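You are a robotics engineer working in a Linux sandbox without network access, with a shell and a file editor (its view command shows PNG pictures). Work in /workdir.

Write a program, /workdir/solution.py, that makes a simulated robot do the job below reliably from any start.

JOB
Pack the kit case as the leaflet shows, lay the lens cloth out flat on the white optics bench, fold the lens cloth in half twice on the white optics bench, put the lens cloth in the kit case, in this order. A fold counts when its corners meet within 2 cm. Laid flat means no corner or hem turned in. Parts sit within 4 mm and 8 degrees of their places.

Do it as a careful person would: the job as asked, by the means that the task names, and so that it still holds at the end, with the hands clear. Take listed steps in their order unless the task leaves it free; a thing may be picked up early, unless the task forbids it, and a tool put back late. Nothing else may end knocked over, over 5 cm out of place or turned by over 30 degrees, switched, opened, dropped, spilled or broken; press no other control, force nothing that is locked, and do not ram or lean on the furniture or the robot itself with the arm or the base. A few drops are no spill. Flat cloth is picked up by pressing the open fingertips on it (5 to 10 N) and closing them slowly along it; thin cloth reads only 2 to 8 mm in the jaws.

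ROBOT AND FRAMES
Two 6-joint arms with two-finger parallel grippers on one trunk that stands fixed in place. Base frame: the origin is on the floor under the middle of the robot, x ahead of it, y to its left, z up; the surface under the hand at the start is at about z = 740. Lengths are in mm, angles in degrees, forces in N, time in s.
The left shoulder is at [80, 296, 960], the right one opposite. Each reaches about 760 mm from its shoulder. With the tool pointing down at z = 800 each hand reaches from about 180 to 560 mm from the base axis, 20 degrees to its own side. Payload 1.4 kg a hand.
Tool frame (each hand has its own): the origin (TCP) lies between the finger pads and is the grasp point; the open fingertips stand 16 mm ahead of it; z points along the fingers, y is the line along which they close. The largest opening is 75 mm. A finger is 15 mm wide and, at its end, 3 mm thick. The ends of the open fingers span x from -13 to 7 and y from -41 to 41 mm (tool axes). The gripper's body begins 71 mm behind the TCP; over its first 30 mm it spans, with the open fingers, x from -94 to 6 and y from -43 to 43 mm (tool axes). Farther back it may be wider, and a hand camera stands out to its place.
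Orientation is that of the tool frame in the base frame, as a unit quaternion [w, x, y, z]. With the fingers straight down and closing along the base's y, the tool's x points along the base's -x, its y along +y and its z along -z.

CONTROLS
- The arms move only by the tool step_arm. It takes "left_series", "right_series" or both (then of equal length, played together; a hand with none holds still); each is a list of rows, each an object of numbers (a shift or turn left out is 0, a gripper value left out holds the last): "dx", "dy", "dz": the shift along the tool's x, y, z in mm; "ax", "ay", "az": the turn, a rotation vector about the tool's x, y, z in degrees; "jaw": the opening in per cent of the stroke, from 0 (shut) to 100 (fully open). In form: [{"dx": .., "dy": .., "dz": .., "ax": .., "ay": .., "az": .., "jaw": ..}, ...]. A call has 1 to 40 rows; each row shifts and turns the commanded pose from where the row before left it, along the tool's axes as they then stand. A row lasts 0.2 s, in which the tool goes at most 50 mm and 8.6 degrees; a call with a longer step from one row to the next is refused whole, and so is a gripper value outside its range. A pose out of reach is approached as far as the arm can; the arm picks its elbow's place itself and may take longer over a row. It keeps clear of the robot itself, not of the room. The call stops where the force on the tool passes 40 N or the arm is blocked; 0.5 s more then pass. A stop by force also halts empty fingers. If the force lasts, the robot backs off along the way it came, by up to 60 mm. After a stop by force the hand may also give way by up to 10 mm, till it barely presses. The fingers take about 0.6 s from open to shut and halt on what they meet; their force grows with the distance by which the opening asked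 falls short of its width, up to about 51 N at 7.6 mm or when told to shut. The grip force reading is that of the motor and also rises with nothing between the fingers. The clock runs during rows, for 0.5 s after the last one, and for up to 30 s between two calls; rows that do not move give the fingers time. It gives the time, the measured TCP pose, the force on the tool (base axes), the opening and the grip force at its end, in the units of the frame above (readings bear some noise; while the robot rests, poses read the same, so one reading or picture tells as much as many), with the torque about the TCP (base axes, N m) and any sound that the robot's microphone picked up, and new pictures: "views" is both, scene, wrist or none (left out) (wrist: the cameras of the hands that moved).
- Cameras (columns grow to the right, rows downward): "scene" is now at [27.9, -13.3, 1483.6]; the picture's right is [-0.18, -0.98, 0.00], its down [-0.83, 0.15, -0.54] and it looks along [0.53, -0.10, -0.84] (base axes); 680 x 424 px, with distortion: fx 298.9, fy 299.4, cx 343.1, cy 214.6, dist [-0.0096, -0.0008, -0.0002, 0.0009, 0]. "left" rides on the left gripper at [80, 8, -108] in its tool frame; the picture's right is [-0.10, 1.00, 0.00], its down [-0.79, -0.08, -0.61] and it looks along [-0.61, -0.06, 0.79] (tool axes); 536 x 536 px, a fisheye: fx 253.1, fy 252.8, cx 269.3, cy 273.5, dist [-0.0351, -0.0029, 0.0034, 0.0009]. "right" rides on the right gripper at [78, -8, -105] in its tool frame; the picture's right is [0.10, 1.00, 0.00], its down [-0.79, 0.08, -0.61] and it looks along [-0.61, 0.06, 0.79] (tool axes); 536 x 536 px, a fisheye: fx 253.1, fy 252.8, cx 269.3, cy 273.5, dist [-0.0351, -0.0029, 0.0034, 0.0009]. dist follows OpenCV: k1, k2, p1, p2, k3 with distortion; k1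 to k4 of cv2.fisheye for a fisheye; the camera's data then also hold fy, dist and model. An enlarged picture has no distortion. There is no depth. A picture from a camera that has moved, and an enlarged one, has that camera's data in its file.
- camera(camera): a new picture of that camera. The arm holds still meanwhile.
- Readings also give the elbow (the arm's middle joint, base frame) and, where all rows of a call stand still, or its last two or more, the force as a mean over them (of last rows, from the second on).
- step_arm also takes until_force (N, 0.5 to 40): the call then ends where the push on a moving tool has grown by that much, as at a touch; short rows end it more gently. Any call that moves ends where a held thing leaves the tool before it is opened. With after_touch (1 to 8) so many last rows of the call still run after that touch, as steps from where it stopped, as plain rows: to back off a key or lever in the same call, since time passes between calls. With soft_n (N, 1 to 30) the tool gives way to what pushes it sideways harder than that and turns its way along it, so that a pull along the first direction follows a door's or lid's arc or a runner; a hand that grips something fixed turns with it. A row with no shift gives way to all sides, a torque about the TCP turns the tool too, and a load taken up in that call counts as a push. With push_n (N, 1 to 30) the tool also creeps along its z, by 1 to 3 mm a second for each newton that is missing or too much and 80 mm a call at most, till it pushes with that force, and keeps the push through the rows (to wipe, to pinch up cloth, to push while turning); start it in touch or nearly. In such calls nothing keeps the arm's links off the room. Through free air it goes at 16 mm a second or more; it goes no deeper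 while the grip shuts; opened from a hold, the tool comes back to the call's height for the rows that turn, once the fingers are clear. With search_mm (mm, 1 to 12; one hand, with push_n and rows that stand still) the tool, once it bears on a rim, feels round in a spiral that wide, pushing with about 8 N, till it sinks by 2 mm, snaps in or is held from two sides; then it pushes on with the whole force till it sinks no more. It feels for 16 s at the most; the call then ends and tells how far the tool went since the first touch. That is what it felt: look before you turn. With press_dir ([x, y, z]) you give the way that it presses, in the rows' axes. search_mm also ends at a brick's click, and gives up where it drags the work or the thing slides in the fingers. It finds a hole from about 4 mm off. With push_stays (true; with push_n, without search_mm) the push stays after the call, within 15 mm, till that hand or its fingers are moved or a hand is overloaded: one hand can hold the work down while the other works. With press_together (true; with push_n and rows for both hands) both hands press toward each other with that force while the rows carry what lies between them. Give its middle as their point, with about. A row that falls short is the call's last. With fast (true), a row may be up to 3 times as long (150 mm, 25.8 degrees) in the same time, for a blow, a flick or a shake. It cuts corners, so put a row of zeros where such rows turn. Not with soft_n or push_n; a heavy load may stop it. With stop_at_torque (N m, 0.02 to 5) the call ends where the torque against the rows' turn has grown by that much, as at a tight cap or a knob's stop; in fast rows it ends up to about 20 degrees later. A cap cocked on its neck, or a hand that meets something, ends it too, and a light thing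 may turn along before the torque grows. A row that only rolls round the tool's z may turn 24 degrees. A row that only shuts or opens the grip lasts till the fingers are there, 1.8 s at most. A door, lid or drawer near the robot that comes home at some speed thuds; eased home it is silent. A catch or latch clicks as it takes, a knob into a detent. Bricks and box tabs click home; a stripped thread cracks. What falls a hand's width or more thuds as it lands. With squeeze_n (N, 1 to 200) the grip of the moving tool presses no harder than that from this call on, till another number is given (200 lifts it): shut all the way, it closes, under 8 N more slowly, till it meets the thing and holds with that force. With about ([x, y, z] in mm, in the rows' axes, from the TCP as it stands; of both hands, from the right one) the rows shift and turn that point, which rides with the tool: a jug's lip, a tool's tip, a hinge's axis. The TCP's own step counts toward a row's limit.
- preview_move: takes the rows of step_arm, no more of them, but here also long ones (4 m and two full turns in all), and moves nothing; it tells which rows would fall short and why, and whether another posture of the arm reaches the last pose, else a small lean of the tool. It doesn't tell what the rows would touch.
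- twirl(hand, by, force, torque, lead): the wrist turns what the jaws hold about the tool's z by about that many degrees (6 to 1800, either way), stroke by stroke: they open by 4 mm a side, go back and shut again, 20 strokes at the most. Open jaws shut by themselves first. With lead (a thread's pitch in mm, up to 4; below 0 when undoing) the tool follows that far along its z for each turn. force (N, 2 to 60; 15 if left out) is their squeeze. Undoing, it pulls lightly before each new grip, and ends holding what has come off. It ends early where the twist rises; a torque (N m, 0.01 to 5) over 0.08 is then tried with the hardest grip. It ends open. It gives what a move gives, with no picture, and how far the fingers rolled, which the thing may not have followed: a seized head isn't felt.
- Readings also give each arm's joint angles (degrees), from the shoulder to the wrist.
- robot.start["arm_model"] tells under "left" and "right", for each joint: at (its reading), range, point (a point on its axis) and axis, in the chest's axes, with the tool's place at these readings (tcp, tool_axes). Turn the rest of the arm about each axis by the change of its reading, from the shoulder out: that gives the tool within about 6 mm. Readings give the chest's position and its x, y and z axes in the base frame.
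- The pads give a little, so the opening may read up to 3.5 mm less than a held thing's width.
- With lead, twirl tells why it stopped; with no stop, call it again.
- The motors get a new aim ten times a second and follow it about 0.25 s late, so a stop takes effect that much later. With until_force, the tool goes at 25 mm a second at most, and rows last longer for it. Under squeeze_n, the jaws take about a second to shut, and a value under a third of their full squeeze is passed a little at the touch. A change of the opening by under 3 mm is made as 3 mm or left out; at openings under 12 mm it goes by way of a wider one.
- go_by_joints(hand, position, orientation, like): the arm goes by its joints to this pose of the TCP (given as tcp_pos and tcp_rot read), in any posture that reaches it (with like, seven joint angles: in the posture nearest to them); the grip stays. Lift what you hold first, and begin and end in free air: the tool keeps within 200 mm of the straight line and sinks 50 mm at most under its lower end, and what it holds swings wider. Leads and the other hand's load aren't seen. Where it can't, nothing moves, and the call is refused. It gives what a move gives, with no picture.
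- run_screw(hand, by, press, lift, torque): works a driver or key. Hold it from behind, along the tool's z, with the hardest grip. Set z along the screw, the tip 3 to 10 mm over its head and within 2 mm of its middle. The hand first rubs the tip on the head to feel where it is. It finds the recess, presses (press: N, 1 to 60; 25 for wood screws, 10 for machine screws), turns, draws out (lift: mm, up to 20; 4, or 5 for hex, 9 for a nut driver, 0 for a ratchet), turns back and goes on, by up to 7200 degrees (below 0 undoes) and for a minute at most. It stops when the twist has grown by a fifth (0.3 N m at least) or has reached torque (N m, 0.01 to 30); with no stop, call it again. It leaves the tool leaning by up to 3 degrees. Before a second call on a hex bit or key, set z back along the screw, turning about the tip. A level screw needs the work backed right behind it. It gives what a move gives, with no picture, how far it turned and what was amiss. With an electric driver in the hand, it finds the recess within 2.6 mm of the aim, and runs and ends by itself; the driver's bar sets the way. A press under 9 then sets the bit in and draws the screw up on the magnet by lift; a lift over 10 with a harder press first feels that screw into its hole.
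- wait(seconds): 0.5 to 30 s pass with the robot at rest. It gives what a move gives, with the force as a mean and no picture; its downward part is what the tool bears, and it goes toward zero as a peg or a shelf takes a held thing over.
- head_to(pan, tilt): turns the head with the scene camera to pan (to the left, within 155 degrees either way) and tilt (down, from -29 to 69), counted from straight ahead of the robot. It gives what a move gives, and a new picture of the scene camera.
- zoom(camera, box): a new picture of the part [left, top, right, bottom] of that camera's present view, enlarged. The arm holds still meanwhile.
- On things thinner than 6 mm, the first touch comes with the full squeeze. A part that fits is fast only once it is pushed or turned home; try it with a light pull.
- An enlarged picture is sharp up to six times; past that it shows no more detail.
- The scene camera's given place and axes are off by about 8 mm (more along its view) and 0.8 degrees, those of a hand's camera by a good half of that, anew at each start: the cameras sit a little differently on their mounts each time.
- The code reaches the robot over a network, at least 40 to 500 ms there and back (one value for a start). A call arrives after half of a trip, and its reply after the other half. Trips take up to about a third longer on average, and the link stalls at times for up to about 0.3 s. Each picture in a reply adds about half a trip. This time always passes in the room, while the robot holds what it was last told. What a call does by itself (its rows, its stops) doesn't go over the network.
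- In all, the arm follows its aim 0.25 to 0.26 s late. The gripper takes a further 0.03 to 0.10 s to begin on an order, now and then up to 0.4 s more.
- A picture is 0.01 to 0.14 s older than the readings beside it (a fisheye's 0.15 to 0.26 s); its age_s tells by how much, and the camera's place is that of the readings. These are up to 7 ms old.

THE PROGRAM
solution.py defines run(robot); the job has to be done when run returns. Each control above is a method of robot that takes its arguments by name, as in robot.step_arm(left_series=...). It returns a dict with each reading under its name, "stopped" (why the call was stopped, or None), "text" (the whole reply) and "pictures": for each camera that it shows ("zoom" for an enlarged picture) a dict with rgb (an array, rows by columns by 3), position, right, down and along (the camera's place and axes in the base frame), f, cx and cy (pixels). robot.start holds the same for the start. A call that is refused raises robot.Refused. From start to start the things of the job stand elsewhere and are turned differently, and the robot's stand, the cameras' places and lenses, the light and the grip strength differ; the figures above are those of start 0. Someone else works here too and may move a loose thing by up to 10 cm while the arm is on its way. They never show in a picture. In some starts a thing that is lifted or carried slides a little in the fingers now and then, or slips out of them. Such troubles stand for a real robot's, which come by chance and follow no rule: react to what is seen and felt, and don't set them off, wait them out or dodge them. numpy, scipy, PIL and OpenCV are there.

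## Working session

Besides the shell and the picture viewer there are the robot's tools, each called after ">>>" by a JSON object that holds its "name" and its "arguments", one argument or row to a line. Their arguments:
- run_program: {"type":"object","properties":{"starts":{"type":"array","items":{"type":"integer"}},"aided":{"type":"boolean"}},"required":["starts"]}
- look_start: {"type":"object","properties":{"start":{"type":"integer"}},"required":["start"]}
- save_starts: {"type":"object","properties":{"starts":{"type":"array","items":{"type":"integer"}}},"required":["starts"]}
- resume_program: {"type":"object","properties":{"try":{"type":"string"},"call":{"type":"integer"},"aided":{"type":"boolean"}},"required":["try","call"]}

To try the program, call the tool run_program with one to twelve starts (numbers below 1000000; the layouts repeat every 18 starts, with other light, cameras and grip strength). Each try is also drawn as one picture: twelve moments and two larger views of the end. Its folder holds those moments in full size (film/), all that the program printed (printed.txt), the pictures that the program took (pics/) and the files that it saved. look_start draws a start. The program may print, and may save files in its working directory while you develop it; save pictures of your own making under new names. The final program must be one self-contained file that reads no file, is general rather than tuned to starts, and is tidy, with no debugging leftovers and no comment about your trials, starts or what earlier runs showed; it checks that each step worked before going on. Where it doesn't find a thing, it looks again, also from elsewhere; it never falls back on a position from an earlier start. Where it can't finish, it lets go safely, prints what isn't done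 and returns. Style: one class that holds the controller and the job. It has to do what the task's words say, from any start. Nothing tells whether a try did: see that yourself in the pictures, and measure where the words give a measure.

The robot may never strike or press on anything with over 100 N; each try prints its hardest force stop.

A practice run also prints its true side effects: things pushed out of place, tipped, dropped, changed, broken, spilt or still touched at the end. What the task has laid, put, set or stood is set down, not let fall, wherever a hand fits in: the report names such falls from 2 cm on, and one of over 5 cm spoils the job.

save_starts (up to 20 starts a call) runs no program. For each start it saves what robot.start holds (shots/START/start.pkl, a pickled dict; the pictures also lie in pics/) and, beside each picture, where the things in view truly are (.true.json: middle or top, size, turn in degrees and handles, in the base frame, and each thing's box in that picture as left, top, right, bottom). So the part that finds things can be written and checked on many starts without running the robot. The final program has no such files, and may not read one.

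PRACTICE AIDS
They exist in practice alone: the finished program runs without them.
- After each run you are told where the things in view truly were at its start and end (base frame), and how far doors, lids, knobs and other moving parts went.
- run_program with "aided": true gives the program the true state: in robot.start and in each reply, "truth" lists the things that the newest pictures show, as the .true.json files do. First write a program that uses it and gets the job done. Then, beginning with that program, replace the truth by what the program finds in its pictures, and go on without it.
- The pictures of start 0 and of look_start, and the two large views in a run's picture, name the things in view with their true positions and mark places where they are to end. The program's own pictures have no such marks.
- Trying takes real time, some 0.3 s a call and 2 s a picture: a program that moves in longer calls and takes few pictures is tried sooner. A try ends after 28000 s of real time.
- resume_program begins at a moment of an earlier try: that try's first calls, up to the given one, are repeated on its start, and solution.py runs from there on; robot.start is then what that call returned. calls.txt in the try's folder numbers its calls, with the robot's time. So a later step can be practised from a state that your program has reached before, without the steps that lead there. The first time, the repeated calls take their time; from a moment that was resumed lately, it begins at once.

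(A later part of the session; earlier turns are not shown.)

```bash
cd /workdir && sed -n 160,278p src/00_head.py && sed -n 1,115p src/10_core.py
```

```text
def joints(hand, pose):
    """Joint angles for a tool pose: yaw, three pitches, wrist swing and roll."""
    x, z = pose[:3, 0], pose[:3, 2]
    wrist = apply(pose, -WRIST_TO_TCP) - SHOULDER * [1, SIDE[hand], 1]
    yaw = np.arctan2(wrist[1], wrist[0])
    out = np.array([np.cos(yaw), np.sin(yaw), 0])
    across = np.array([-out[1], out[0], 0])
    last = np.arctan2(z @ out, z[2]) % (2 * np.pi)
    reach, rise = wrist @ out - 20 - LINKS[2] * np.sin(last), wrist[2] - LINKS[2] * np.cos(last)
    upper, fore = LINKS[:2]
    elbow = np.arccos(np.clip((reach ** 2 + rise ** 2 - upper ** 2 - fore ** 2) / (2 * upper * fore), -1, 1))
    lift = np.arctan2(reach, rise) - np.arctan2(fore * np.sin(elbow), upper + fore * np.cos(elbow))
    unrolled = np.cos(last) * out - np.sin(last) * UP
    roll = np.arctan2(-unrolled @ pose[:3, 1], unrolled @ x)
    return np.array([yaw, lift, elbow, last - lift - elbow, np.arcsin(np.clip(z @ across, -1, 1)), roll])


def chain(hand, q):
    """The tool pose for these joint angles, and a point and the axis of each joint."""
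    out = np.array([np.cos(q[0]), np.sin(q[0]), 0])
    across = np.array([-out[1], out[0], 0])
    points = [SHOULDER * [1, SIDE[hand], 1]]
    points.append(points[0] + 20 * out)
    for pitch, link in zip(np.cumsum(q[1:4]), LINKS):
        along = np.sin(pitch) * out + np.cos(pitch) * UP
        points.append(points[-1] + link * along)
    x = np.cos(pitch) * out - np.sin(pitch) * UP
    y, z = np.cos(q[4]) * across - np.sin(q[4]) * along, np.cos(q[4]) * along + np.sin(q[4]) * across
    axes = np.array([np.cos(q[5]) * x + np.sin(q[5]) * y, np.cos(q[5]) * y - np.sin(q[5]) * x, z]).T
    pose = frame(points[-1] + axes @ WRIST_TO_TCP, axes)
    return pose, np.array(points + points[-1:]), np.array([UP, across, across, across, -x, z])


def slack(hand, pose):
    """How many degrees the tightest joint is from its limit in this pose, or the wrist from the trunk."""
    q = np.degrees(joints(hand, pose))
    off_trunk = max(apply(pose, -WRIST_TO_TCP)[0] - 238, pose[2, 3] - 940) / 2
    return min(q[2] - 18, 152 - q[2], q[1] + 60, 86 - abs(q[3]), 80 - abs(q[4]), 115 - abs(q[5]), off_trunk)


def to_pixels(view, points):
    """Projects points that are given in the camera's own frame."""
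    x, y, z = np.moveaxis(points, -1, 0)
    k = view.get("dist", (0, 0, 0, 0))
    radius = np.hypot(x, y) + 1e-9
    if view.get("model") == "fisheye":
        t = np.minimum(np.arctan2(radius, z), 1.6)
        scale = t * (1 + k[0] * t ** 2 + k[1] * t ** 4 + k[2] * t ** 6 + k[3] * t ** 8) / radius
    else:
        t = np.minimum(radius / np.maximum(z, 1e-3), 2.0)
        scale = t * (1 + k[0] * t ** 2 + k[1] * t ** 4) / radius
    return np.stack([view["cx"] - 0.5 + view["f"] * x * scale,
                     view["cy"] - 0.5 + view.get("fy", view["f"]) * y * scale], -1)


def to_rays(view, pixels):
    """Unit rays through pixels, in the camera's own frame."""
    pixels = np.asarray(pixels, float)
    x = (pixels[..., 0] + 0.5 - view["cx"]) / view["f"]
    y = (pixels[..., 1] + 0.5 - view["cy"]) / view.get("fy", view["f"])
    fisheye = view.get("model") == "fisheye"
    k = view.get("dist", (0, 0, 0, 0))
    t = radius = np.hypot(x, y) + 1e-9
    for _ in range(6):
        t = radius / (1 + k[0] * t ** 2 + k[1] * t ** 4 + fisheye * (k[2] * t ** 6 + k[3] * t ** 8))
    angle = t if fisheye else np.arctan(t)
    return np.stack([x / radius * np.sin(angle), y / radius * np.sin(angle), np.cos(angle)], -1)


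def in_picture(view, pixels, margin=4):
    size = np.array(view["rgb"].shape[1::-1])
    inside = ((pixels > margin) & (pixels < size - 1 - margin)).all(-1)
    if view.get("model") == "fisheye":
        inside &= length(pixels - [view["cx"], view["cy"]]) < size[0] / 2 - 6 - margin
    return inside


def sample(image, pixels, order=1):
    return ndimage.map_coordinates(image, [pixels[..., 1], pixels[..., 0]], order=order, mode="nearest")


def blur(image, sigma):
    return cv2.GaussianBlur(np.asarray(image, np.float32), (0, 0), sigma)


def disc(radius):
    return cv2.getStructuringElement(cv2.MORPH_ELLIPSE, (2 * int(radius) + 1,) * 2)


def coloured(view, name):
    """Which pixels have the colour of this thing."""
    if "hsv" not in view:
        view["hsv"] = cv2.split(cv2.cvtColor(blur(view["rgb"] / 255.0, 0.6), cv2.COLOR_RGB2HSV))
    hue, saturation, value = view["hsv"]
    if name in HUES:
        return (np.abs(wrap(hue - HUES[name][0])) < HUES[name][1]) & (saturation > 0.42) & (value > 0.1)
    white = np.percentile(value[::4, ::4], 85)
    return value < 0.36 * white if name == "lens" else (value > 0.6 * white) & (saturation < 0.27)


def grid(xs, ys, z=BENCH):
    return np.stack(np.meshgrid(xs, ys, [z], indexing="ij"), -1)[:, :, 0].astype(float)


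def silhouette(corners):
    """The corners of a convex piece that lie on its outline as seen from the origin, in order."""
    axis = unit(unit(corners).mean(0))
    right = unit(np.cross([0.01, 1, 0.02], axis))
    flat = np.c_[corners @ right, corners @ np.cross(axis, right)] / np.maximum(corners @ axis, 1)[:, None]
    return cv2.convexHull((1000 * flat).astype(np.float32), returnPoints=False)[:, 0]


def beyond_outline(rim, rays):
    """The angle (radians) by which rays pass outside of an outline; below 0 they hit the piece."""
    return -(rays @ unit(np.cross(rim, np.roll(rim, -1, 0))).T).min(-1)


Corner = namedtuple("Corner", "tip out flaw")
Sheet = namedtuple("Sheet", "far_left near_left near_right far_right")
# The inner finger comes down on the cloth at the spot, the outer one a span from it toward the heading out.
Pinch = namedtuple("Pinch", "spot out yaw span", defaults=(48,))


class Setback(Exception):
    """A step did not work out and has to be begun again."""


class KitPacker:
    def __init__(self, robot):
        self.robot = robot
        self.reply = robot.start
        self.random = np.random.default_rng(0)
        self.mean, self.cov, self.slots = np.zeros(0), np.zeros((0, 0)), {}
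        self.things, self.clicked = {}, set()
        self.leaflet = self.front_edge = None
        self.aim = {hand: self.read_pose(hand) for hand in SIDE}
        self.aim_known = {hand: True for hand in SIDE}
        self.posture = {hand: joints(hand, self.aim[hand]) for hand in SIDE}
        self.scene = self.view(robot.start, "scene")
        self.reset("scene mount", [6, 6, 10, 0.6, 0.6, 0.6])
        for hand in SIDE:
            self.reset(hand + " mount", [3, 3, 5, 0.4, 0.4, 0.4])
            self.reset(hand + " zero", [1.5, 1.5, 2.5, 2.5, 2.5, 1.5])
            self.reset(hand + " gain", [0.6, 1, 1, 1, 0.6, 0.3])
            self.reset(hand + " base", [10, 6, 5, 0.4, 0.8, 0.2])
            self.reset(hand + " play", self.PLAY)

    # ------------------------------------------------------------------ calls and pictures

    def call(self, control, **arguments):
        reply = getattr(self.robot, control)(**arguments)
        if "left_tcp_pos" in reply:
            self.reply = reply
            for hand in SIDE:
                posture = joints(hand, self.read_pose(hand))
                self.forget_play(hand, length(posture - self.posture[hand]))
                self.posture[hand] = posture
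        return reply

    def read_pose(self, hand):
        w, *xyz = self.reply[hand + "_tcp_rot"]
        angle = 2 * np.degrees(np.arctan2(length(xyz), w))
        return frame(self.reply[hand + "_tcp_pos"], turn(unit(xyz) * angle))

    def opening(self, hand):
        return self.reply[hand + "_opening"]

    @staticmethod
    def view(reply, camera, key=None):
        return dict(reply["pictures"][key or camera], camera=camera)

    def picture(self, camera):
        return self.view(self.call("camera", camera=camera), camera)

    def face(self, point):
        way = np.asarray(point) - [0, 0, self.scene["position"][2]]
        tilt = np.clip(np.degrees(np.arctan2(-way[2], length(way[:2]) - 30)), 0, 66)
        self.scene = self.view(self.call("head_to", pan=float(heading(way)), tilt=float(tilt)), "scene")

    def close_up(self, points):
        """An enlarged picture of the scene camera that just holds these points."""
        if not in_picture(self.scene, self.project(self.scene, points), 12).all():
            self.face(np.mean(points, 0))
        pixels = self.project(self.scene, points)
        size = np.array(self.scene["rgb"].shape[1::-1])
        half = size / 2 * np.clip((np.ptp(pixels, axis=0) / size).max(), 1 / 7, 1)
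        middle = np.clip((pixels.min(0) + pixels.max(0)) / 2, half, size - half)
        edges = [int(round(v)) for v in np.r_[middle - half, middle + half]]
        return self.view(self.call("zoom", camera="scene", box=edges), "scene", "zoom")

    # ------------------------------------------------------------------ the filter

    PLAY = np.array([1.0, 1.0, 1.0, 0.25, 0.25, 0.25])

    def reset(self, name, spread):
        """Starts the six error terms of this name anew."""
        if name not in self.slots:
            self.slots[name] = np.arange(6) + len(self.mean)
            self.mean, self.cov = np.pad(self.mean, (0, 6)), np.pad(self.cov, (0, 6))
        slot = self.slots[name]
        self.mean[slot] = self.cov[slot] = self.cov[:, slot] = 0
        self.doubt(name, spread)

    def doubt(self, name, spread):
        slot = self.slots[name]
        self.cov[slot, slot] += np.square(spread)

    def belief(self):
        return self.mean.copy(), self.cov.copy(), dict(self.things), dict(self.slots)

    def restore(self, belief):
        self.mean, self.cov, self.things, self.slots = (item.copy() for item in belief)

    def forget_play(self, hand, travel):
        """What the arm's model leaves unexplained holds only near the posture where it was seen."""
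        slot, kept = self.slots[hand + " play"], np.exp(-travel / 0.7)
        self.mean[slot] *= kept
        self.cov[slot] *= kept
        self.cov[:, slot] *= kept
        self.doubt(hand + " play", self.PLAY * np.sqrt(1 - kept ** 2))

    def put(self, name, pose, spread, parent=None):
        """Notes that a thing is about at this pose, and rides with a hand or another thing if given."""
        self.things[name] = (parent, inverse(self.pose(parent)) @ pose)
        self.reset(name, spread)

    def true_pose(self, hand, posture, mean):
        zero, gain, base, play = (mean[self.slots[hand + term]] for term in (" zero", " gain", " base", " play"))
        pose = chain(hand, posture + np.radians(zero + gain * (posture - MID_POSTURE)))[0]
        foot = SHOULDER * [1, SIDE[hand], 1]
        return shifted(nudge(base) @ shifted(pose, -foot), foot) @ nudge(play)
```

```bash
cd /workdir && cat src/50_see_cloth.py src/60_cloth.py src/70_spread.py src/80_fold.py
```

```text
    # ------------------------------------------------------------------ seeing the cloth

    def hem(self, view):
        """The cloth's outline as points 2 mm apart, anticlockwise, and which of them border on something bright."""
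        mask = cv2.morphologyEx(coloured(view, "cloth").astype(np.uint8), cv2.MORPH_CLOSE, disc(2))
        rims = [rim[:, 0] for rim in cv2.findContours(mask, cv2.RETR_EXTERNAL, cv2.CHAIN_APPROX_NONE)[0]]
        rims = [rim for rim in rims if len(rim) > 60 and length(self.on_level(view, rim.mean(0)) - [450, 0, BENCH]) < 750]
        if not rims:
            raise Setback("the cloth is not in sight")
        pixels = ndimage.gaussian_filter1d(max(rims, key=cv2.contourArea).astype(float), 0.8, 0, mode="wrap")
        points = self.on_level(view, pixels, BENCH + 2)
        run = np.cumsum(length(points - np.roll(points, 1, 0)))
        points = np.transpose([np.interp(np.arange(0, run[-1], 2.0), run, axis, period=run[-1]) for axis in points.T])
        outward = np.cross(unit(np.roll(points, -2, 0) - np.roll(points, 2, 0)), UP)
        beside = self.project(view, points + 4 * outward)
        return points, in_picture(view, beside) & ~sample(coloured(view, "lens"), beside, 0)

    def corners(self, view):
        """The pointed places of the cloth's outline: tip, heading outward, and how unlike a true corner each is."""
        points, free = self.hem(view)
        ahead, behind = ([np.roll(points, side * step, 0) for step in (3, 8, 13, 30)] for side in (-1, 1))
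        first, second = unit(ahead[2] - ahead[0]), unit(behind[2] - behind[0])
        angle = np.degrees(np.arctan2(np.cross(first, second)[:, 2], (first * second).sum(1))) % 360
        jut = np.cross(points - behind[0], unit(ahead[0] - behind[0]))[:, 2]
        jut += np.cross(points - behind[1], unit(ahead[1] - behind[1]))[:, 2]
        found = []
        for i in np.flatnonzero((jut == ndimage.maximum_filter1d(jut, 11, mode="wrap")) & (jut > 7) & free):
            bent = sum(abs(np.cross(way[i], spot[i] - side[0][i])[2])
                       for way, side in ((first, ahead), (second, behind)) for spot in (points, side[1]))
            apex = crossing(ahead[2][i], ahead[3][i] - ahead[2][i], behind[2][i], behind[3][i] - behind[2][i])
            tip, reach = (apex, 3) if length(apex - points[i]) < 12 else (points[i], 2)
            out = heading(unit(tip - ahead[reach][i]) + unit(tip - behind[reach][i]))
            found.append(Corner(tip, out, abs(angle[i] - 88) / 15 + bent / 3))
        return found

    def sight(self, view, corners, radius):
        """These corners as a new picture shows them; those that it does not show stay as they are."""
        seen = self.corners(view)
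        def mismatch(old, new):
            return length(new.tip - old.tip) / radius + abs(wrap(new.out - old.out)) / 45 + new.flaw / 6
        return [min(seen + [old], key=lambda new: 1.7 if new is old else mismatch(old, new)) for old in corners]

    def look_at_cloth(self, hands=tuple(SIDE)):
        """An enlarged picture of the whole cloth, taken with these hands out of the way."""
        self.park(hands)
        for aside in (80, 400, -300):
            self.face([450, aside, BENCH])
            try:
                points = self.hem(self.scene)[0]
            except Setback:
                continue
            return self.close_up((points[:, None] + box((-30, 30), (-30, 30), (0,))).reshape(-1, 3))
        raise Setback("the cloth is not in sight")

    def sheet(self, view):
        """The four outermost corners of the cloth's outline, or None if it has not so many."""
        corners = self.corners(view)
        if len(corners) < 4:
            return None
        angle = wrap(cv2.minAreaRect(self.hem(view)[0][:, :2].astype(np.float32))[2], 90)
        picks = [np.argmax([corner.tip @ toward(angle + out) for corner in corners]) for out in (45, 135, -135, -45)]
        return Sheet(*(corners[i] for i in picks)) if len(set(picks)) == 4 else None

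    def measure(self, view, sheet):
        """The lengths of a sheet's left, near, right and far side, and how far the hem strays from its sides and tips."""
        points = self.hem(view)[0]
        tips = np.array([corner.tip for corner in sheet])
        sides = np.roll(tips, -1, 0) - tips
        inside = np.cross(unit(sides), points[:, None] - tips)[..., 2].min(1)
        return length(sides), np.abs(inside).max(), length(points[:, None] - tips).min(0).max()

    def count_folds(self, view, sheet):
        """How often the cloth is neatly folded, to judge by its outline: 0 if it lies flat, None if it is in disorder."""
        if sheet is None:
            return None
        sides, stray, blunt = self.measure(view, sheet)
        whole, half = np.abs(sides - CLOTH - 3) < 10, np.abs(sides - CLOTH / 2) < 13
        if whole.all() and stray < 8 and blunt < 5:
            return 0
        if half[::2].all() and whole[1::2].all() and stray < 12:
            return 1
        return 2 if half.all() and stray < 15 else None

    # ------------------------------------------------------------------ handling cloth

    def tip(self, hand):
        return apply(self.pose(hand), TIP)

    def yaw(self, hand):
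        return wrap(heading(self.pose(hand)[:3, 1]) - 90)

    def holds_cloth(self, hand):
        return 0.5 < self.opening(hand) < 20 and self.reply[hand + "_grip_force"] > 10

    def upright(self, hand, point, yaw, roll=0, span=48):
        """A pose with the fingertips side by side at a point, tilted no more than is needed, or None."""
        body, other = self.hand_points(hand, span), OTHER[hand]
        neighbour = apply(self.pose(other), np.r_[self.hand_points(other, 0)[::5], [-WRIST_TO_TCP]])
        for tilt in range(0, 43, 3):
            axes = tool_axes(yaw, tilt, roll)
            pose = frame(point - axes @ TIP + 6 * abs(axes[2, 0]) * UP, axes)
            if self.first_in_reach(hand, [pose], 5) is not None:
                points = apply(pose, body)
                wrists = length(apply(pose, -WRIST_TO_TCP) - neighbour[-1])
                if self.clearance(points) > 4 and wrists > 175 and length(points[::5, None] - neighbour).min() > 45:
                    return pose
        return None

    def pinch_pose(self, hand, grasp):
        """The pose in which a hand begins to shut: the inner finger rests on the cloth, the outer on the bench."""
        spot, out, yaw, span = grasp
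        middle = at_height(spot, BENCH + 1) + span / 2 * toward(out)
        return self.upright(hand, middle, yaw, 3.5 * np.sign(wrap(yaw - out)), span)

    def choose_pinch(self, hand, spot, out, swings, yaws=(90, -90), span=48):
        """The most upright pinch at a spot, turned by one of the swings from the heading out, or None."""
        options = []
        for swing, yaw in itertools.product(swings, yaws):
            room = (spot[0] - self.front_edge - 6) / max(-toward(out + swing)[0], 0.01)
            grasp = Pinch(spot, out + swing, out + swing + yaw, np.clip(room, 28, span))
            pose = self.pinch_pose(hand, grasp)
            if pose is not None:
                twist = abs(np.degrees(joints(hand, pose)[5]))
                options.append((max(np.degrees(np.arccos(-pose[2, 2])), 12) + 0.3 * abs(swing) + 0.03 * twist, grasp))
        return min(options, key=lambda option: option[0])[1] if options else None

    def hover(self, grasps, **options):
        """Brings open hands over the places of their pinches, and gives the poses in which these begin."""
        poses = {hand: grasp and self.pinch_pose(hand, grasp) for hand, grasp in grasps.items()}
        if any(pose is None for pose in poses.values()):
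            raise Setback("a hand cannot get at the cloth")
        far = max(length((pose[:3, 3] - self.place(hand))[:2]) for hand, pose in poses.items()) > 40
        ways = {hand: [shifted(pose, lift * UP) for lift in (100, 55)[not far:]] for hand, pose in poses.items()}
        self.travel(ways, jaw=min(grasp.span for grasp in grasps.values()), **options)
        return poses

    def pinch(self, grasps, force=7.5):
        """Presses the open fingertips on the cloth and closes them slowly; a hand that got nothing reaches farther in."""
        for _ in range(3):
            span = min(grasp.span if grasp else 0 for grasp in grasps.values())
            poses = self.hover({hand: grasp and grasp._replace(span=span) for hand, grasp in grasps.items()})
            self.travel({hand: [shifted(pose, 24 * UP)] for hand, pose in poses.items()})
            self.move({hand: [pose] for hand, pose in poses.items()}, pace=10, relative=True)
            self.press(poses, TIP, [force])
            steps = {hand: [] for hand in poses}
            for hand, (row, share) in itertools.product(poses, enumerate(CLOSING)):
                pose = shifted(poses[hand], -0.4 * span * (1 - share) * toward(grasps[hand].out))
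                load = -force * UP * min((len(CLOSING) - 1 - row) / 3, 1)
                steps[hand].append(self.loaded(hand, self.command_for(hand, pose), TIP, load))
            self.play(steps, span * CLOSING, squeeze_n=200)
            grasps = {hand: grasp._replace(spot=grasp.spot - 5 * toward(grasp.out))
                      for hand, grasp in grasps.items() if not self.holds_cloth(hand)}
            if not grasps:
                return
            self.rise(grasps, BENCH + 50, pace=15)
        raise Setback("the fingers did not get hold of the cloth")

    def pinch_by_sight(self, corners, plan):
        """Each hand looks at its corners from close by; plan(hand, corners) gives the pinch."""
        self.hover({hand: plan(hand, own) for hand, own in corners.items()}, rest=1, views="wrist")
        seen = {hand: self.sight(self.view(self.reply, hand), own, 14) for hand, own in corners.items()}
        if all(new is old for hand in corners for new, old in zip(seen[hand], corners[hand])):
            raise Setback("the cloth is not where it was")
        self.pinch({hand: plan(hand, own) for hand, own in seen.items()})

    def lead(self, ways, pace=30, **options):
        """Leads fingertips that hold cloth through lists of (point, yaw), tilted or leant as the reach needs."""
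        paths = {hand: [] for hand in ways}
        for hand, way in ways.items():
            for point, yaw in way:
                bearing = heading(point - SHOULDER * [1, SIDE[hand], 1])
                yaw = bearing + np.clip(yaw - bearing, -102, 102)
                poses = [frame(point, tool_axes(yaw, tilt)) @ frame(-TIP) for tilt in range(6, 37, 5)]
                tilted = self.first_in_reach(hand, poses, 5)
                far = length(point - SHOULDER * [1, SIDE[hand], 1]) > 450
                paths[hand].append(self.leaning(hand, poses[-1 if far else 0], 5) if tilted is None else tilted)
        reply = self.travel(paths, pace=pace, **options)
        if not all(map(self.holds_cloth, ways)):
            raise Setback("the cloth slipped out of the fingers")
        return reply

    def let_go(self, outs, reach=1.0):
        """Opens the fingers so that only the outer one moves, and brushes the edge outward with the inner one."""
        steps = {}
        for hand, out in outs.items():
            lag = self.aim[hand][:3, 3] - self.read_pose(hand)[:3, 3]
            poses = [shifted(self.pose(hand), lag + reach * shift * toward(out) + lift * UP)
                     for shift, lift in ((2, 0), (8, 0), (14, 0), (20, 0), (27, 0), (34, 2), (38, 12), (38, 28), (34, 45))]
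            steps[hand] = [self.command_for(hand, self.leaning(hand, pose)) for pose in poses]
        self.play(steps, reach * np.array([0, 12, 24, 36]))

    def open_and_rise(self, hands):
        self.grip(hands, 15, 30)
        self.rise(hands, max(self.place(hand)[2] for hand in hands) + 70, pace=18)

    # ------------------------------------------------------------------ spreading the cloth

    def case_side(self):
        return apply(self.pose("case"), SHAPES["case"][0])[:, 1].max()

    def work_place(self):
        """Where the middle of the spread cloth has room between the bench's edge, the leaflet and the case."""
        y = np.clip(self.case_side() + CLOTH / 2 + 50, 0, 140)
        foot = apply(self.leaflet, grid([0], np.arange(-210, 211, 10), 0)[0])
        back = foot[np.abs(foot[:, 1] - y) < CLOTH / 2 + 30, 0].min(initial=800)
        near = max(min(self.front_edge + 40, (self.front_edge + back - CLOTH) / 2), min(280, back - CLOTH - 5))
        return np.array([near + CLOTH / 2, y, BENCH])

    def corner_pinch(self, hand, corner):
        return self.choose_pinch(hand, corner.tip - 30 * toward(corner.out), corner.out, (0, 25, -25, 50, -50, 80, -80))

    def take_any(self, hands, corners):
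        """One of these hands pinches the first of these corners that it can get at. Gives that hand, or None."""
        for corner in corners:
            for hand in sorted(hands, key=lambda hand: -SIDE[hand] * corner.tip[1]):
                grasp = self.corner_pinch(hand, corner)
                if grasp:
                    self.pinch({hand: grasp})
                    return hand
        return None

    def trail(self, hand, yaw):
        """Lets the cloth hang from a hand, then draws it out on the bench toward that hand's side."""
        side, x = SIDE[hand], max(self.front_edge + 135, 390)
        start = max(self.case_side() + 80, -200) if hand == "left" else 240
        def at(run, z):
            return np.array([x, start + side * run, BENCH + z])
        self.lead({hand: [(self.tip(hand) + 60 * UP, self.yaw(hand)), (at_height((self.tip(hand) + at(60, 0)) / 2, BENCH + 300), yaw),
                          (at(70, 425), yaw), (at(0, 415), yaw)]}, pace=36, rest=2)
        self.lead({hand: [(at(120, 295), yaw), (at(290, 125), yaw), (at(430, 60), yaw)]})

    def take_two_corners(self, view):
        """Passes the cloth from hand to hand till both hold neighbouring corners.

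        Whatever is held, the cloth trails with a corner last. Trailed by a corner, it lies like a kite
        whose side tips are the neighbours of that corner.
        """
        points = self.hem(view)[0]
        middle = points.mean(0)
        ends = sorted(self.corners(view), key=lambda corner: 12 * corner.flaw - length(corner.tip - middle))
        holder = self.take_any(SIDE, ends + [Corner(point, heading(point - middle), 0) for point in points[::20]])
        if holder is None:
            raise Setback("no hand can get at the cloth")
        yaws = []
        for _ in range(7):
            free = OTHER[holder]
            yaws = yaws or [0, -60 * SIDE[holder]]
            self.trail(holder, yaws.pop(0))
            view, held = self.look_at_cloth([free]), self.tip(holder)
            points = self.hem(view)[0]
            tail = points[np.argmax(length(points - held))]
            if length(tail - held) > 1.2 * CLOTH:
                sides = [corner for corner in self.corners(view) if 130 < length(corner.tip - held) < CLOTH - 5]
                if self.take_any([free], sorted(sides, key=lambda corner: corner.flaw + length(corner.tip - held) / 30)):
                    return
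                if yaws:
                    continue
            out = heading(tail - points[length(points - tail) < 40].mean(0))
            if not self.take_any([free], [Corner(tail, out, 0)]):
                break
            self.lead({holder: [(held - 60 * unit(held - tail) - 25 * UP, self.yaw(holder))]})
            self.open_and_rise([holder])
            self.park([holder])
            holder, yaws = free, []
        raise Setback("no two neighbouring corners were found")

    def lay(self, rough):
        """Lifts the cloth by the two corners that the hands hold and lays it out, away from the robot.

        The lower hem must meet the bench at a shallow angle; after rough grasps its height is not well known.
        """
        place = self.work_place()
        far, tips = place[0] + CLOTH / 2, {hand: self.tip(hand) for hand in SIDE}
        inward = {hand: toward(self.yaw(hand)) @ (tips[OTHER[hand]] - tips[hand]) > 0 for hand in SIDE}
        def both(*way):
            return {hand: [(np.array([x, place[1] + side * width / 2, BENCH + z]), -side * yaw * inward[hand])
                           for x, z, width, yaw in way] for hand, side in SIDE.items()}
        width, start = np.clip(length(tips["left"] - tips["right"]), 235, CLOTH), max(far - 345, 245)
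        self.lead({hand: [(tips[hand] + 50 * UP, self.yaw(hand))] for hand in SIDE})
        self.lead(both((far - 200, 170, width, 70), (far - 220, 330, width, 80), (start + 30, 320, CLOTH, 90)))
        width = length(self.tip("left") - self.tip("right"))
        self.lead(both((start, 292, width + 18, 90)), pace=15, rest=3)
        landed = (start + 140, 218) if rough else (start + 100, 255)
        self.lead(both((*landed, width + 18, 90), (far - 50, 40, width + 18, 70)), pace=22)
        self.lead(both((far - 18 - 20 * rough, 8, width + 6, 60)), pace=12)
        room = self.clearance(np.array([self.tip(hand) for hand in SIDE]))
        self.let_go({hand: 35 * side for hand, side in SIDE.items()}, np.clip((room - 6) / 50, 0.45, 1))

    def take_near_corners(self, sheet):
        """Both hands pinch the near hem, just inside of its corners."""
        across = heading(sheet.near_left.tip - sheet.near_right.tip)
        def plan(hand, corners):
            side = SIDE[hand]
            spot = corners[0].tip - 13 * side * toward(across) + 20 * toward(across - 90)
            return self.choose_pinch(hand, spot, across + 90, (0, 12, -12, 24, -24, 36, -36), (90 * side,))
        self.pinch_by_sight({"left": [sheet.near_left], "right": [sheet.near_right]}, plan)

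    def spread(self, view, sheet):
        """Lays the cloth out anew, by its near corners if these lie free."""
        near = sheet.near_left.tip - sheet.near_right.tip if sheet else UP
        rough = abs(length(near) - CLOTH + 12) > 25 or abs(heading(near) - 90) > 30
        if rough:
            self.take_two_corners(view)
        else:
            self.take_near_corners(sheet)
        self.lay(rough)

    # ------------------------------------------------------------------ folding and stowing the cloth

    def fold_once(self, view, sheet):
        """Both hands bring the near hem, held taut, over onto the far one."""
        self.take_near_corners(sheet)
        y, back = self.work_place()[1], max(265, self.front_edge - 25)
        half = length(self.tip("left") - self.tip("right")) / 2 + 13
        self.lead({hand: [(np.array([x, y + side * half, BENCH + z]), -90 * side) for x, z in ((back + 15, 25), (back, 110))]
                   for hand, side in SIDE.items()}, pace=15, rest=1, views="wrist")
        far = {hand: Corner(np.array([back + 220, y + side * half, BENCH]), 45 * side, 0) for hand, side in SIDE.items()}
        for radius, pace, way in ((80, 20, ((160, 135), (100, 105))), (40, 12, ((60, 55), (32, 20), (17, 9)))):
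            far = {hand: self.sight(self.view(self.reply, hand), [far[hand]], radius)[0] for hand in SIDE}
            middle, ahead = (far["left"].tip + far["right"].tip) / 2, heading(far["left"].tip - far["right"].tip) - 90
            self.lead({hand: [(at_height(middle - short * toward(ahead) + side * half * toward(ahead + 90), BENCH + z),
                               ahead - 90 * side) for short, z in way] for hand, side in SIDE.items()},
                      pace=pace, rest=1, views="wrist")
        self.let_go({hand: ahead for hand in SIDE})

    def take_right_side(self, hand, sheet, depth):
        """Pinches the middle of a folded cloth's right side."""
        def plan(hand, corners):
            near, far = (corner.tip for corner in corners)
            out = heading(far - near) - 90
            return self.choose_pinch(hand, (near + far) / 2 - depth * toward(out), out, (0, 12, -12), (90,), depth + 20)
        self.pinch_by_sight({hand: [sheet.near_right, sheet.far_right]}, plan)

    def fold_again(self, view, sheet):
        """One hand brings the right side over onto the left one."""
        hand = "left" if sheet.near_left.tip[1] + sheet.near_right.tip[1] > 110 else "right"
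        self.take_right_side(hand, sheet, 35)
        start, right = self.tip(hand), unit(sheet.near_right.tip - sheet.near_left.tip)
        self.lead({hand: [(start + shift, heading(right) + 90) for shift in (10 * UP, 25 * right + 110 * UP)]}, pace=15)
        ends = [corner._replace(tip=corner.tip + 72 * right) for corner in (sheet.far_left, sheet.near_left)]
        for way in (((160, 125), (110, 100)), ((72, 58),), ((48, 26), (30, 13))):
            middle, ahead = (ends[0].tip + ends[1].tip) / 2, heading(ends[0].tip - ends[1].tip)
            self.lead({hand: [(at_height(middle + short * toward(ahead - 90) + 4 * toward(ahead), BENCH + z), ahead)
                              for short, z in way]}, pace=16, rest=1, views="wrist")
            ends = self.sight(self.view(self.reply, hand), ends, 40)
        self.let_go({hand: ahead + 90})

    def stow(self, view, sheet):
        """Draws the folded cloth by its spine over the tray's wall; if it hung free, its inner half would fall out."""
        self.take_right_side("right", sheet, 25)
        tray = self.pose("case") @ frame(TRAY)
        ahead, start = heading(tray[:3, 0]), apply(inverse(tray), self.tip("right"))
        way = [start + 12 * UP] + [(0, y, z) for y, z in ((240, 22), (165, 32), (130, 58), (80, 58), (40, 51), (-10, 41), (-55, 18))
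                                   if y < start[1] - 10]
        self.lead({"right": [(apply(tray, point), ahead) for point in way]}, pace=18)
        self.open_and_rise(["right"])

    def in_tray(self, view):
        points = apply(inverse(self.pose("case") @ frame(TRAY)), self.hem(view)[0])
        return np.abs(points[:, :2]).max() < 115

    def put_cloth_away(self):
        """Looks at the cloth after every step, and takes the step that its state calls for."""
        stage = -1
        for _ in range(22):
            try:
                view = self.look_at_cloth()
                sheet = self.sheet(view)
                folds = self.count_folds(view, sheet)
                stage = -1 if folds is None or folds > stage + 1 else folds
                if stage == 2 and self.in_tray(view):
                    return
                (self.spread, self.fold_once, self.fold_again, self.stow)[stage + 1](view, sheet)
            except Setback as setback:
                self.report(setback)
```

```bash
cd /workdir && cat exp/dev.py exp/e5.py exp/e30.py dev/mk.sh dev/vv.sh dev/v.sh; cat dev/ed.py | head -50
```

```text
import pickle, time, traceback
np.set_printoptions(precision=1, suppress=True, linewidth=200)
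_LOG = open('out.txt', 'w')
def say(*a):
    _LOG.write(' '.join(('%.2f' % x if isinstance(x, float) else str(x)) for x in a) + '\n'); _LOG.flush()
TN = {'case': 'kit case', 'camera': 'vision camera', 'lens': 'camera lens', 'dust cap': 'dust cap', 'lens cap': 'lens cap'}
class Dev(KitPacker):
    def __init__(s, robot):
        s.log = []; s.T = {}; s.npic = 0; s.t0 = time.time()
        s.note('start', {}, robot.start)
        if 'scene' not in robot.start.get('pictures', {}): robot.start.setdefault('pictures', {})['scene'] = {}
        super().__init__(robot)
    def note(s, name, args, r):
        for t in r.get('truth') or []:
            if 'centre' in t or 'bench' in t['name']: s.T[t['name']] = t
        s.log.append(dict(name=name, args=args, r=r))
    def state(s): return pickle.dumps({k: v for k, v in s.__dict__.items() if k not in ('robot', 'log', 'reply', 'scene')} | {'scene': {k: v for k, v in s.scene.items() if k not in ('hsv', 'shades', 'rgb')}})
    def call(s, control, **a):
        s.log[-1]['state'] = s.state()
        r = super().call(control, **a); s.note(control, a, r)
        n = len(s.log) - 1
        if control == 'step_arm':
            for h in SIDE:
                if h + '_series' in a:
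                    p = s.pose(h); z = p[:3, 2]
                    say(n, 't%.0f/%.0f' % (r['t'], time.time() - s.t0), h[0], p[:3, 3], 'yaw %.0f tilt %.0f' % (heading(p[:3, 1]) - 90, np.degrees(np.arccos(-z[2]))), 'F', np.array(r[h + '_contact_force']).round().astype(int), 'op %.1f' % r[h + '_opening'],
                        ' '.join('%s=%s' % (k[:5], v) for k, v in a.items() if 'series' not in k and k not in ('press_dir', 'views')), 'REACH' * any('out of reach' in k for k in r), (r['stopped'] or '')[:60], r.get('heard', ''))
        else: say(n, control, a)
        return r
    def errors(s, names):
        return {n: (apply(s.pose(n), UP * HEIGHT[n] / 2) - s.T[TN[n]]['centre']).round(1).tolist() for n in names if n in s.things and TN[n] in s.T}
    def observe(s, view, names=None, starts=0):
        h = view['camera']; a = s.pose(h) if h in SIDE else None
        o = super().observe(view, names, starts)
        say('    obs', h[0], ' '.join('%s%d' % (k.replace('dust cap', 'Y').replace('lens cap', 'R')[:3], 100 * v) for k, v in o.items()), np.r_[gap(a, s.pose(h))] if h in SIDE else '')
        return o
    def resume(s, run, n):
        L = pickle.load(open('/workdir/runs/%s/log.pkl' % run, 'rb')); st = pickle.loads(L[n]['state']); st.pop('t0'); st.pop('npic')
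        s.log = [dict(name='pad', r={})] * n + s.log
        s.__dict__.update(st); s.scene['rgb'] = np.zeros((424, 680, 3), np.uint8)
    def save(s):
        s.log[-1]['state'] = s.state(); pickle.dump(s.log, open('log.pkl', 'wb'))
def run(robot):
    k = Dev(robot)
    try: main(k)
    except Exception: say(traceback.format_exc()); print('EXC')
    finally: k.save()
def _cl(s, tag='', at=None, half=230):
    at = np.array([420, 60, 740.]) if at is None else np.array(at, float)
    v = s.close_up(at + box((-half, half), (-half, half), (0,))); t = s.T['lens cloth']; s.npic += 1
    im = v['rgb'][..., ::-1].copy(); cv2.putText(im, '%d %s' % (len(s.log) - 1, tag), (5, 22), 0, .8, (255, 0, 0), 2); cv2.imwrite('c%02d.png' % s.npic, im)
    c = np.array(t['own_corners']) + (s.place('case') - s.T['kit case']['centre']) * [1, 1, 0]
    say('CLOTH', len(s.log) - 1, tag, c.round().astype(int).tolist(), t['lies_open'], t['top_z'], 'sides', length(c - np.roll(c, -1, 0)).round(), {k: v for k, v in t.items() if k not in ('name', 'centre', 'corners', 'top_z', 'own_corners', 'lies_open', 'box')} or '')
    return c
Dev.cl = _cl
def _w(s, hand, tag='', half=65):
    c = s.project(s.view(s.robot.start, hand) if 0 else s.picture(hand), s.tip(hand)).astype(int).tolist() if 0 else [265 if hand == 'left' else 273, 265]
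    v = s.view(s.call('zoom', camera=hand, box=[c[0] - half, c[1] - half, c[0] + half, c[1] + half]), hand, 'zoom'); s.npic += 1
    im = cv2.resize(v['rgb'][..., ::-1], (680, 680))[128:552].copy(); cv2.putText(im, '%d %s' % (len(s.log) - 1, tag), (5, 42), 0, 1.2, (255, 0, 0), 2); cv2.imwrite('c%02d.png' % s.npic, im)
Dev.w = _w
def _wf(s, v, tag=''):
    im = cv2.resize(v['rgb'][..., ::-1], (680, 680))[20:444].copy(); s.npic += 1; cv2.putText(im, '%d %s' % (len(s.log) - 1, tag), (5, 42), 0, 1.2, (255, 120, 0), 2); cv2.imwrite('c%02d.png' % s.npic, im)
Dev.wf = _wf
def _top(s, tag, at, half=170):
    c = s.cl(tag, at, half); v = s.view(s.log[-1]['r'], 'scene', 'zoom'); sc = 212 / half
    P = grid(at[0] - (np.arange(424) - 212) / sc, at[1] - (np.arange(680) - 340) / sc, 744); u = s.project(v, P).astype(np.float32)
    im = cv2.remap(v['rgb'][..., ::-1].copy(), u[..., 0], u[..., 1], cv2.INTER_CUBIC)
    for i, p in enumerate(c): cv2.circle(im, (int(340 - (p[1] - at[1]) * sc), int(212 - (p[0] - at[0]) * sc)), 3, [(255, 0, 0), (0, 255, 0), (255, 255, 0), (255, 0, 255)][i], -1)
    cv2.putText(im, '%d %s' % (len(s.log) - 1, tag), (5, 22), 0, .8, (255, 0, 0), 2); cv2.imwrite('c%02d.png' % s.npic, im); return c
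Dev.top = _top
def variant(*options):
    n = int(open('/tmp/variant').read()); open('/tmp/variant', 'w').write(str(n + 1)); say('NOTE variant', options[n]); return options[n]
def _look(s, hands=tuple(SIDE)):
    v = KitPacker.look_at_cloth(s, hands); t = s.T.get('lens cloth'); P = s.hem(v)[0]; s.npic += 1
    at = (P.min(0) + P.max(0)) / 2; sc = min(424 / (np.ptp(P[:, 0]) + 50), 680 / (np.ptp(P[:, 1]) + 50))
    u = s.project(v, grid(at[0] - (np.arange(424) - 212) / sc, at[1] - (np.arange(680) - 340) / sc, 742)).astype(np.float32)
    im = cv2.remap(v['rgb'][..., ::-1].copy(), u[..., 0], u[..., 1], cv2.INTER_CUBIC); px = lambda p: (int(340 - (p[1] - at[1]) * sc), int(212 - (p[0] - at[0]) * sc))
    for c in s.corners(v): cv2.line(im, px(c.tip + 4 * toward(c.out)), px(c.tip + 14 * toward(c.out)), (0, 0, 0), 2); cv2.putText(im, '%.0f' % c.flaw, px(c.tip + 18 * toward(c.out)), 0, .7, (0, 0, 0), 2)
    note = ''
    if t:
        c = np.array(t['own_corners']) + (s.place('case') - s.T['kit case']['centre']) * [1, 1, 0]
        for i, p in enumerate(c): cv2.circle(im, px(p), 5, [(255, 0, 0), (0, 255, 0), (255, 255, 0), (255, 0, 255)][i], -1)
        note = 'open %.2f sides %s z %s' % (t['lies_open'], length(c - np.roll(c, -1, 0)).round().astype(int), (c[:, 2] - 740).astype(int))
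    sh = s.sheet(v) if len(hands) == 2 else None
    if sh: m = s.measure(v, sh); note += ' seen %s %.1f %.1f' % (m[0].round().astype(int), m[1], m[2])
    say('CLOTH', len(s.log) - 1, note, 'x %.0f..%.0f' % (P[:, 0].min(), P[:, 0].max()))
    cv2.putText(im, '%d' % (len(s.log) - 1), (50, 26), 0, 1, (255, 0, 0), 2); cv2.imwrite('c%02d.png' % s.npic, im); return v
Dev.look_at_cloth = _look
def _pinch(s, grasps, *a):
    KitPacker.pinch(s, grasps, *a)
    say('NOTE pinch', len(s.log) - 1, *['%s %s yaw %.0f tilt %.0f op %.1f' % (h[0], s.tip(h).round().astype(int), s.yaw(h), np.degrees(np.arccos(-s.pose(h)[2, 2])), s.opening(h)) for h in grasps])
Dev.pinch = _pinch
def _auto(s):
    """resume: finds the run and call by the robot's time and pose"""
    import glob, os
    r0 = s.robot.start
    for run in open('/tmp/resume_from').read().split():
        L = pickle.load(open('/workdir/runs/%s/log.pkl' % run, 'rb'))
        n = [i for i, e in enumerate(L) if 'state' in e and abs(e['r'].get('t', -9) - r0['t']) < 0.3 and e['r'].get('left_tcp_pos', r0['left_tcp_pos']) == r0['left_tcp_pos']]
        if n: return s.resume(run, n[-1])
def _snap(s, tag=''):
    if s.scene['rgb'].max() == 0 or abs(heading(s.scene['along'])) > 20: s.face([450, 60, 740])
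    v = s.view(s.call('zoom', camera='scene', box=[150, 60, 590, 334]), 'scene', 'zoom'); s.npic += 1; t = s.T['lens cloth']
    im = v['rgb'][..., ::-1].copy(); cv2.putText(im, '%d %s' % (len(s.log) - 1, tag), (50, 26), 0, 1, (255, 0, 0), 2); cv2.imwrite('c%02d.png' % s.npic, im)
    say('CLOTH', len(s.log) - 1, tag, (np.array(t['own_corners']) + (s.place('case') - s.T['kit case']['centre']) * [1, 1, 0]).round().astype(int).tolist())
Dev.snap = _snap
def film(*names):
    for name in names:
        def f(s, *a, _f=getattr(Dev, name), _n=name, **k):
            r = _f(s, *a, **k); keep = s.reply; s.snap(_n); s.reply = keep; return r
        setattr(Dev, name, f)
def main(k):
    k.survey()
    for n in PARTS:
        for attempt in range(3):
            say('==',n)
            try: k.pack(n); break
            except Setback as e: say('SETBACK',e,k.T[TN[n]]['centre'],k.T[TN[n]]['tilt']); k.recover(n)
        else: break
    k.park(SIDE); k.face([450,100,740]); k.top('heap',at_height(k.T['lens cloth']['centre'],740),150)
    say('NOTE end',len(k.log)-1,sorted(k.clicked),'edge',k.front_edge,'leaflet',k.leaflet[:2,3],heading(k.leaflet[:3,0]),'off',k.place('case')-k.T['kit case']['centre'])
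_m=Dev.misfit
def misfit(s,n):
    v=_m(s,n); say('  misfit',n,float(v),(inverse(s.seat(n))@s.pose(n))[:3,3]); return v
Dev.misfit=misfit
def rep(s,e): say('SETBACK',e); raise e
Dev.report=rep
_c=Dev.count_folds; N=[0]
def cf(s,v,sh):
    r=_c(s,v,sh); say('NOTE folds',r); N[0]+=r is None
    if N[0]>2: raise SystemError('enough')
    return r
Dev.count_folds=cf
def main(k):
    k.resume('048_start2',134)
    k.put_cloth_away()
#!/bin/bash
cd /workdir; echo 0 > /tmp/variant; if [ $# = 0 ]; then cat src/[0-9]*.py > solution.py; else cat src/[0-9]*.py exp/dev.py "$@" > solution.py; fi; python3 -m py_compile solution.py; python3 -m pyflakes solution.py 2>/dev/null | grep -v redefin | head
#!/bin/bash
# vv.sh N cols width: montage + notes of the newest N runs
cd /workdir; rm -f dev/m.png; fs=""; for d in $(ls -d runs/* | tail -$1); do echo $d; grep -E "${4:-CLOTH|Error|SETB|REACH|stopped|File|NOTE}" $d/out.txt | cut -c1-150; fs="$fs $(ls $d/c[0-9]*.png 2>/dev/null)"; done; python3 dev/mont.py ${2:-4} ${3:-400} $fs 2>/dev/null
#!/bin/bash
# v.sh [run prefix] [cols] [width]: montage of c*.png + CLOTH lines of the newest run
cd /workdir; rm -f dev/m.png; d=$(ls -d runs/${1}* | tail -1); echo $d; grep -E "CLOTH|Error|SETB|REACH|stopped|File|NOTE" $d/out.txt | cut -c1-170; python3 dev/mont.py ${2:-4} ${3:-400} $d/c[0-9]*.png 2>/dev/null
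def sub(f,*pairs):
    p='/workdir/src/'+f if not f.startswith('/') else f; s=open(p).read()
    for a,b in zip(pairs[::2],pairs[1::2]):
        assert s.count(a)==1,(s.count(a),a[:80]); s=s.replace(a,b)
    open(p,'w').write(s)
def meth(f,name,new):
    """replace a whole def (method or function) by new text"""
    import re
    p='/workdir/src/'+f if not f.startswith('/') else f; s=open(p).read()
    m=re.search(r'^( *)(@staticmethod\n *)?def %s\('%name,s,re.M); ind=m.group(1)
    e=re.compile(r'\n\n+(?= {0,%d}\S)'%len(ind)).search(s,m.end())
    end=e.start() if e else len(s.rstrip('\n'))
    s=s[:m.start()]+new.strip('\n')+s[end:] if new.strip() else s[:m.start()]+s[e.end() if e else len(s):]
    open(p,'w').write(s)
import glob
def S(*pairs):
    """replace unique text in whichever src file has it"""
    for a,b in zip(pairs[::2],pairs[1::2]):
        fs=[f for f in glob.glob('/workdir/src/[0-9]*.py') if a in open(f).read()]; assert len(fs)==1,(fs,a[:80]); sub(fs[0],a,b)
def M(name,new):
    fs=[f for f in glob.glob('/workdir/src/[0-9]*.py') if 'def %s('%name in open(f).read()]; assert len(fs)==1,(fs,name); meth(fs[0],name,new)
```

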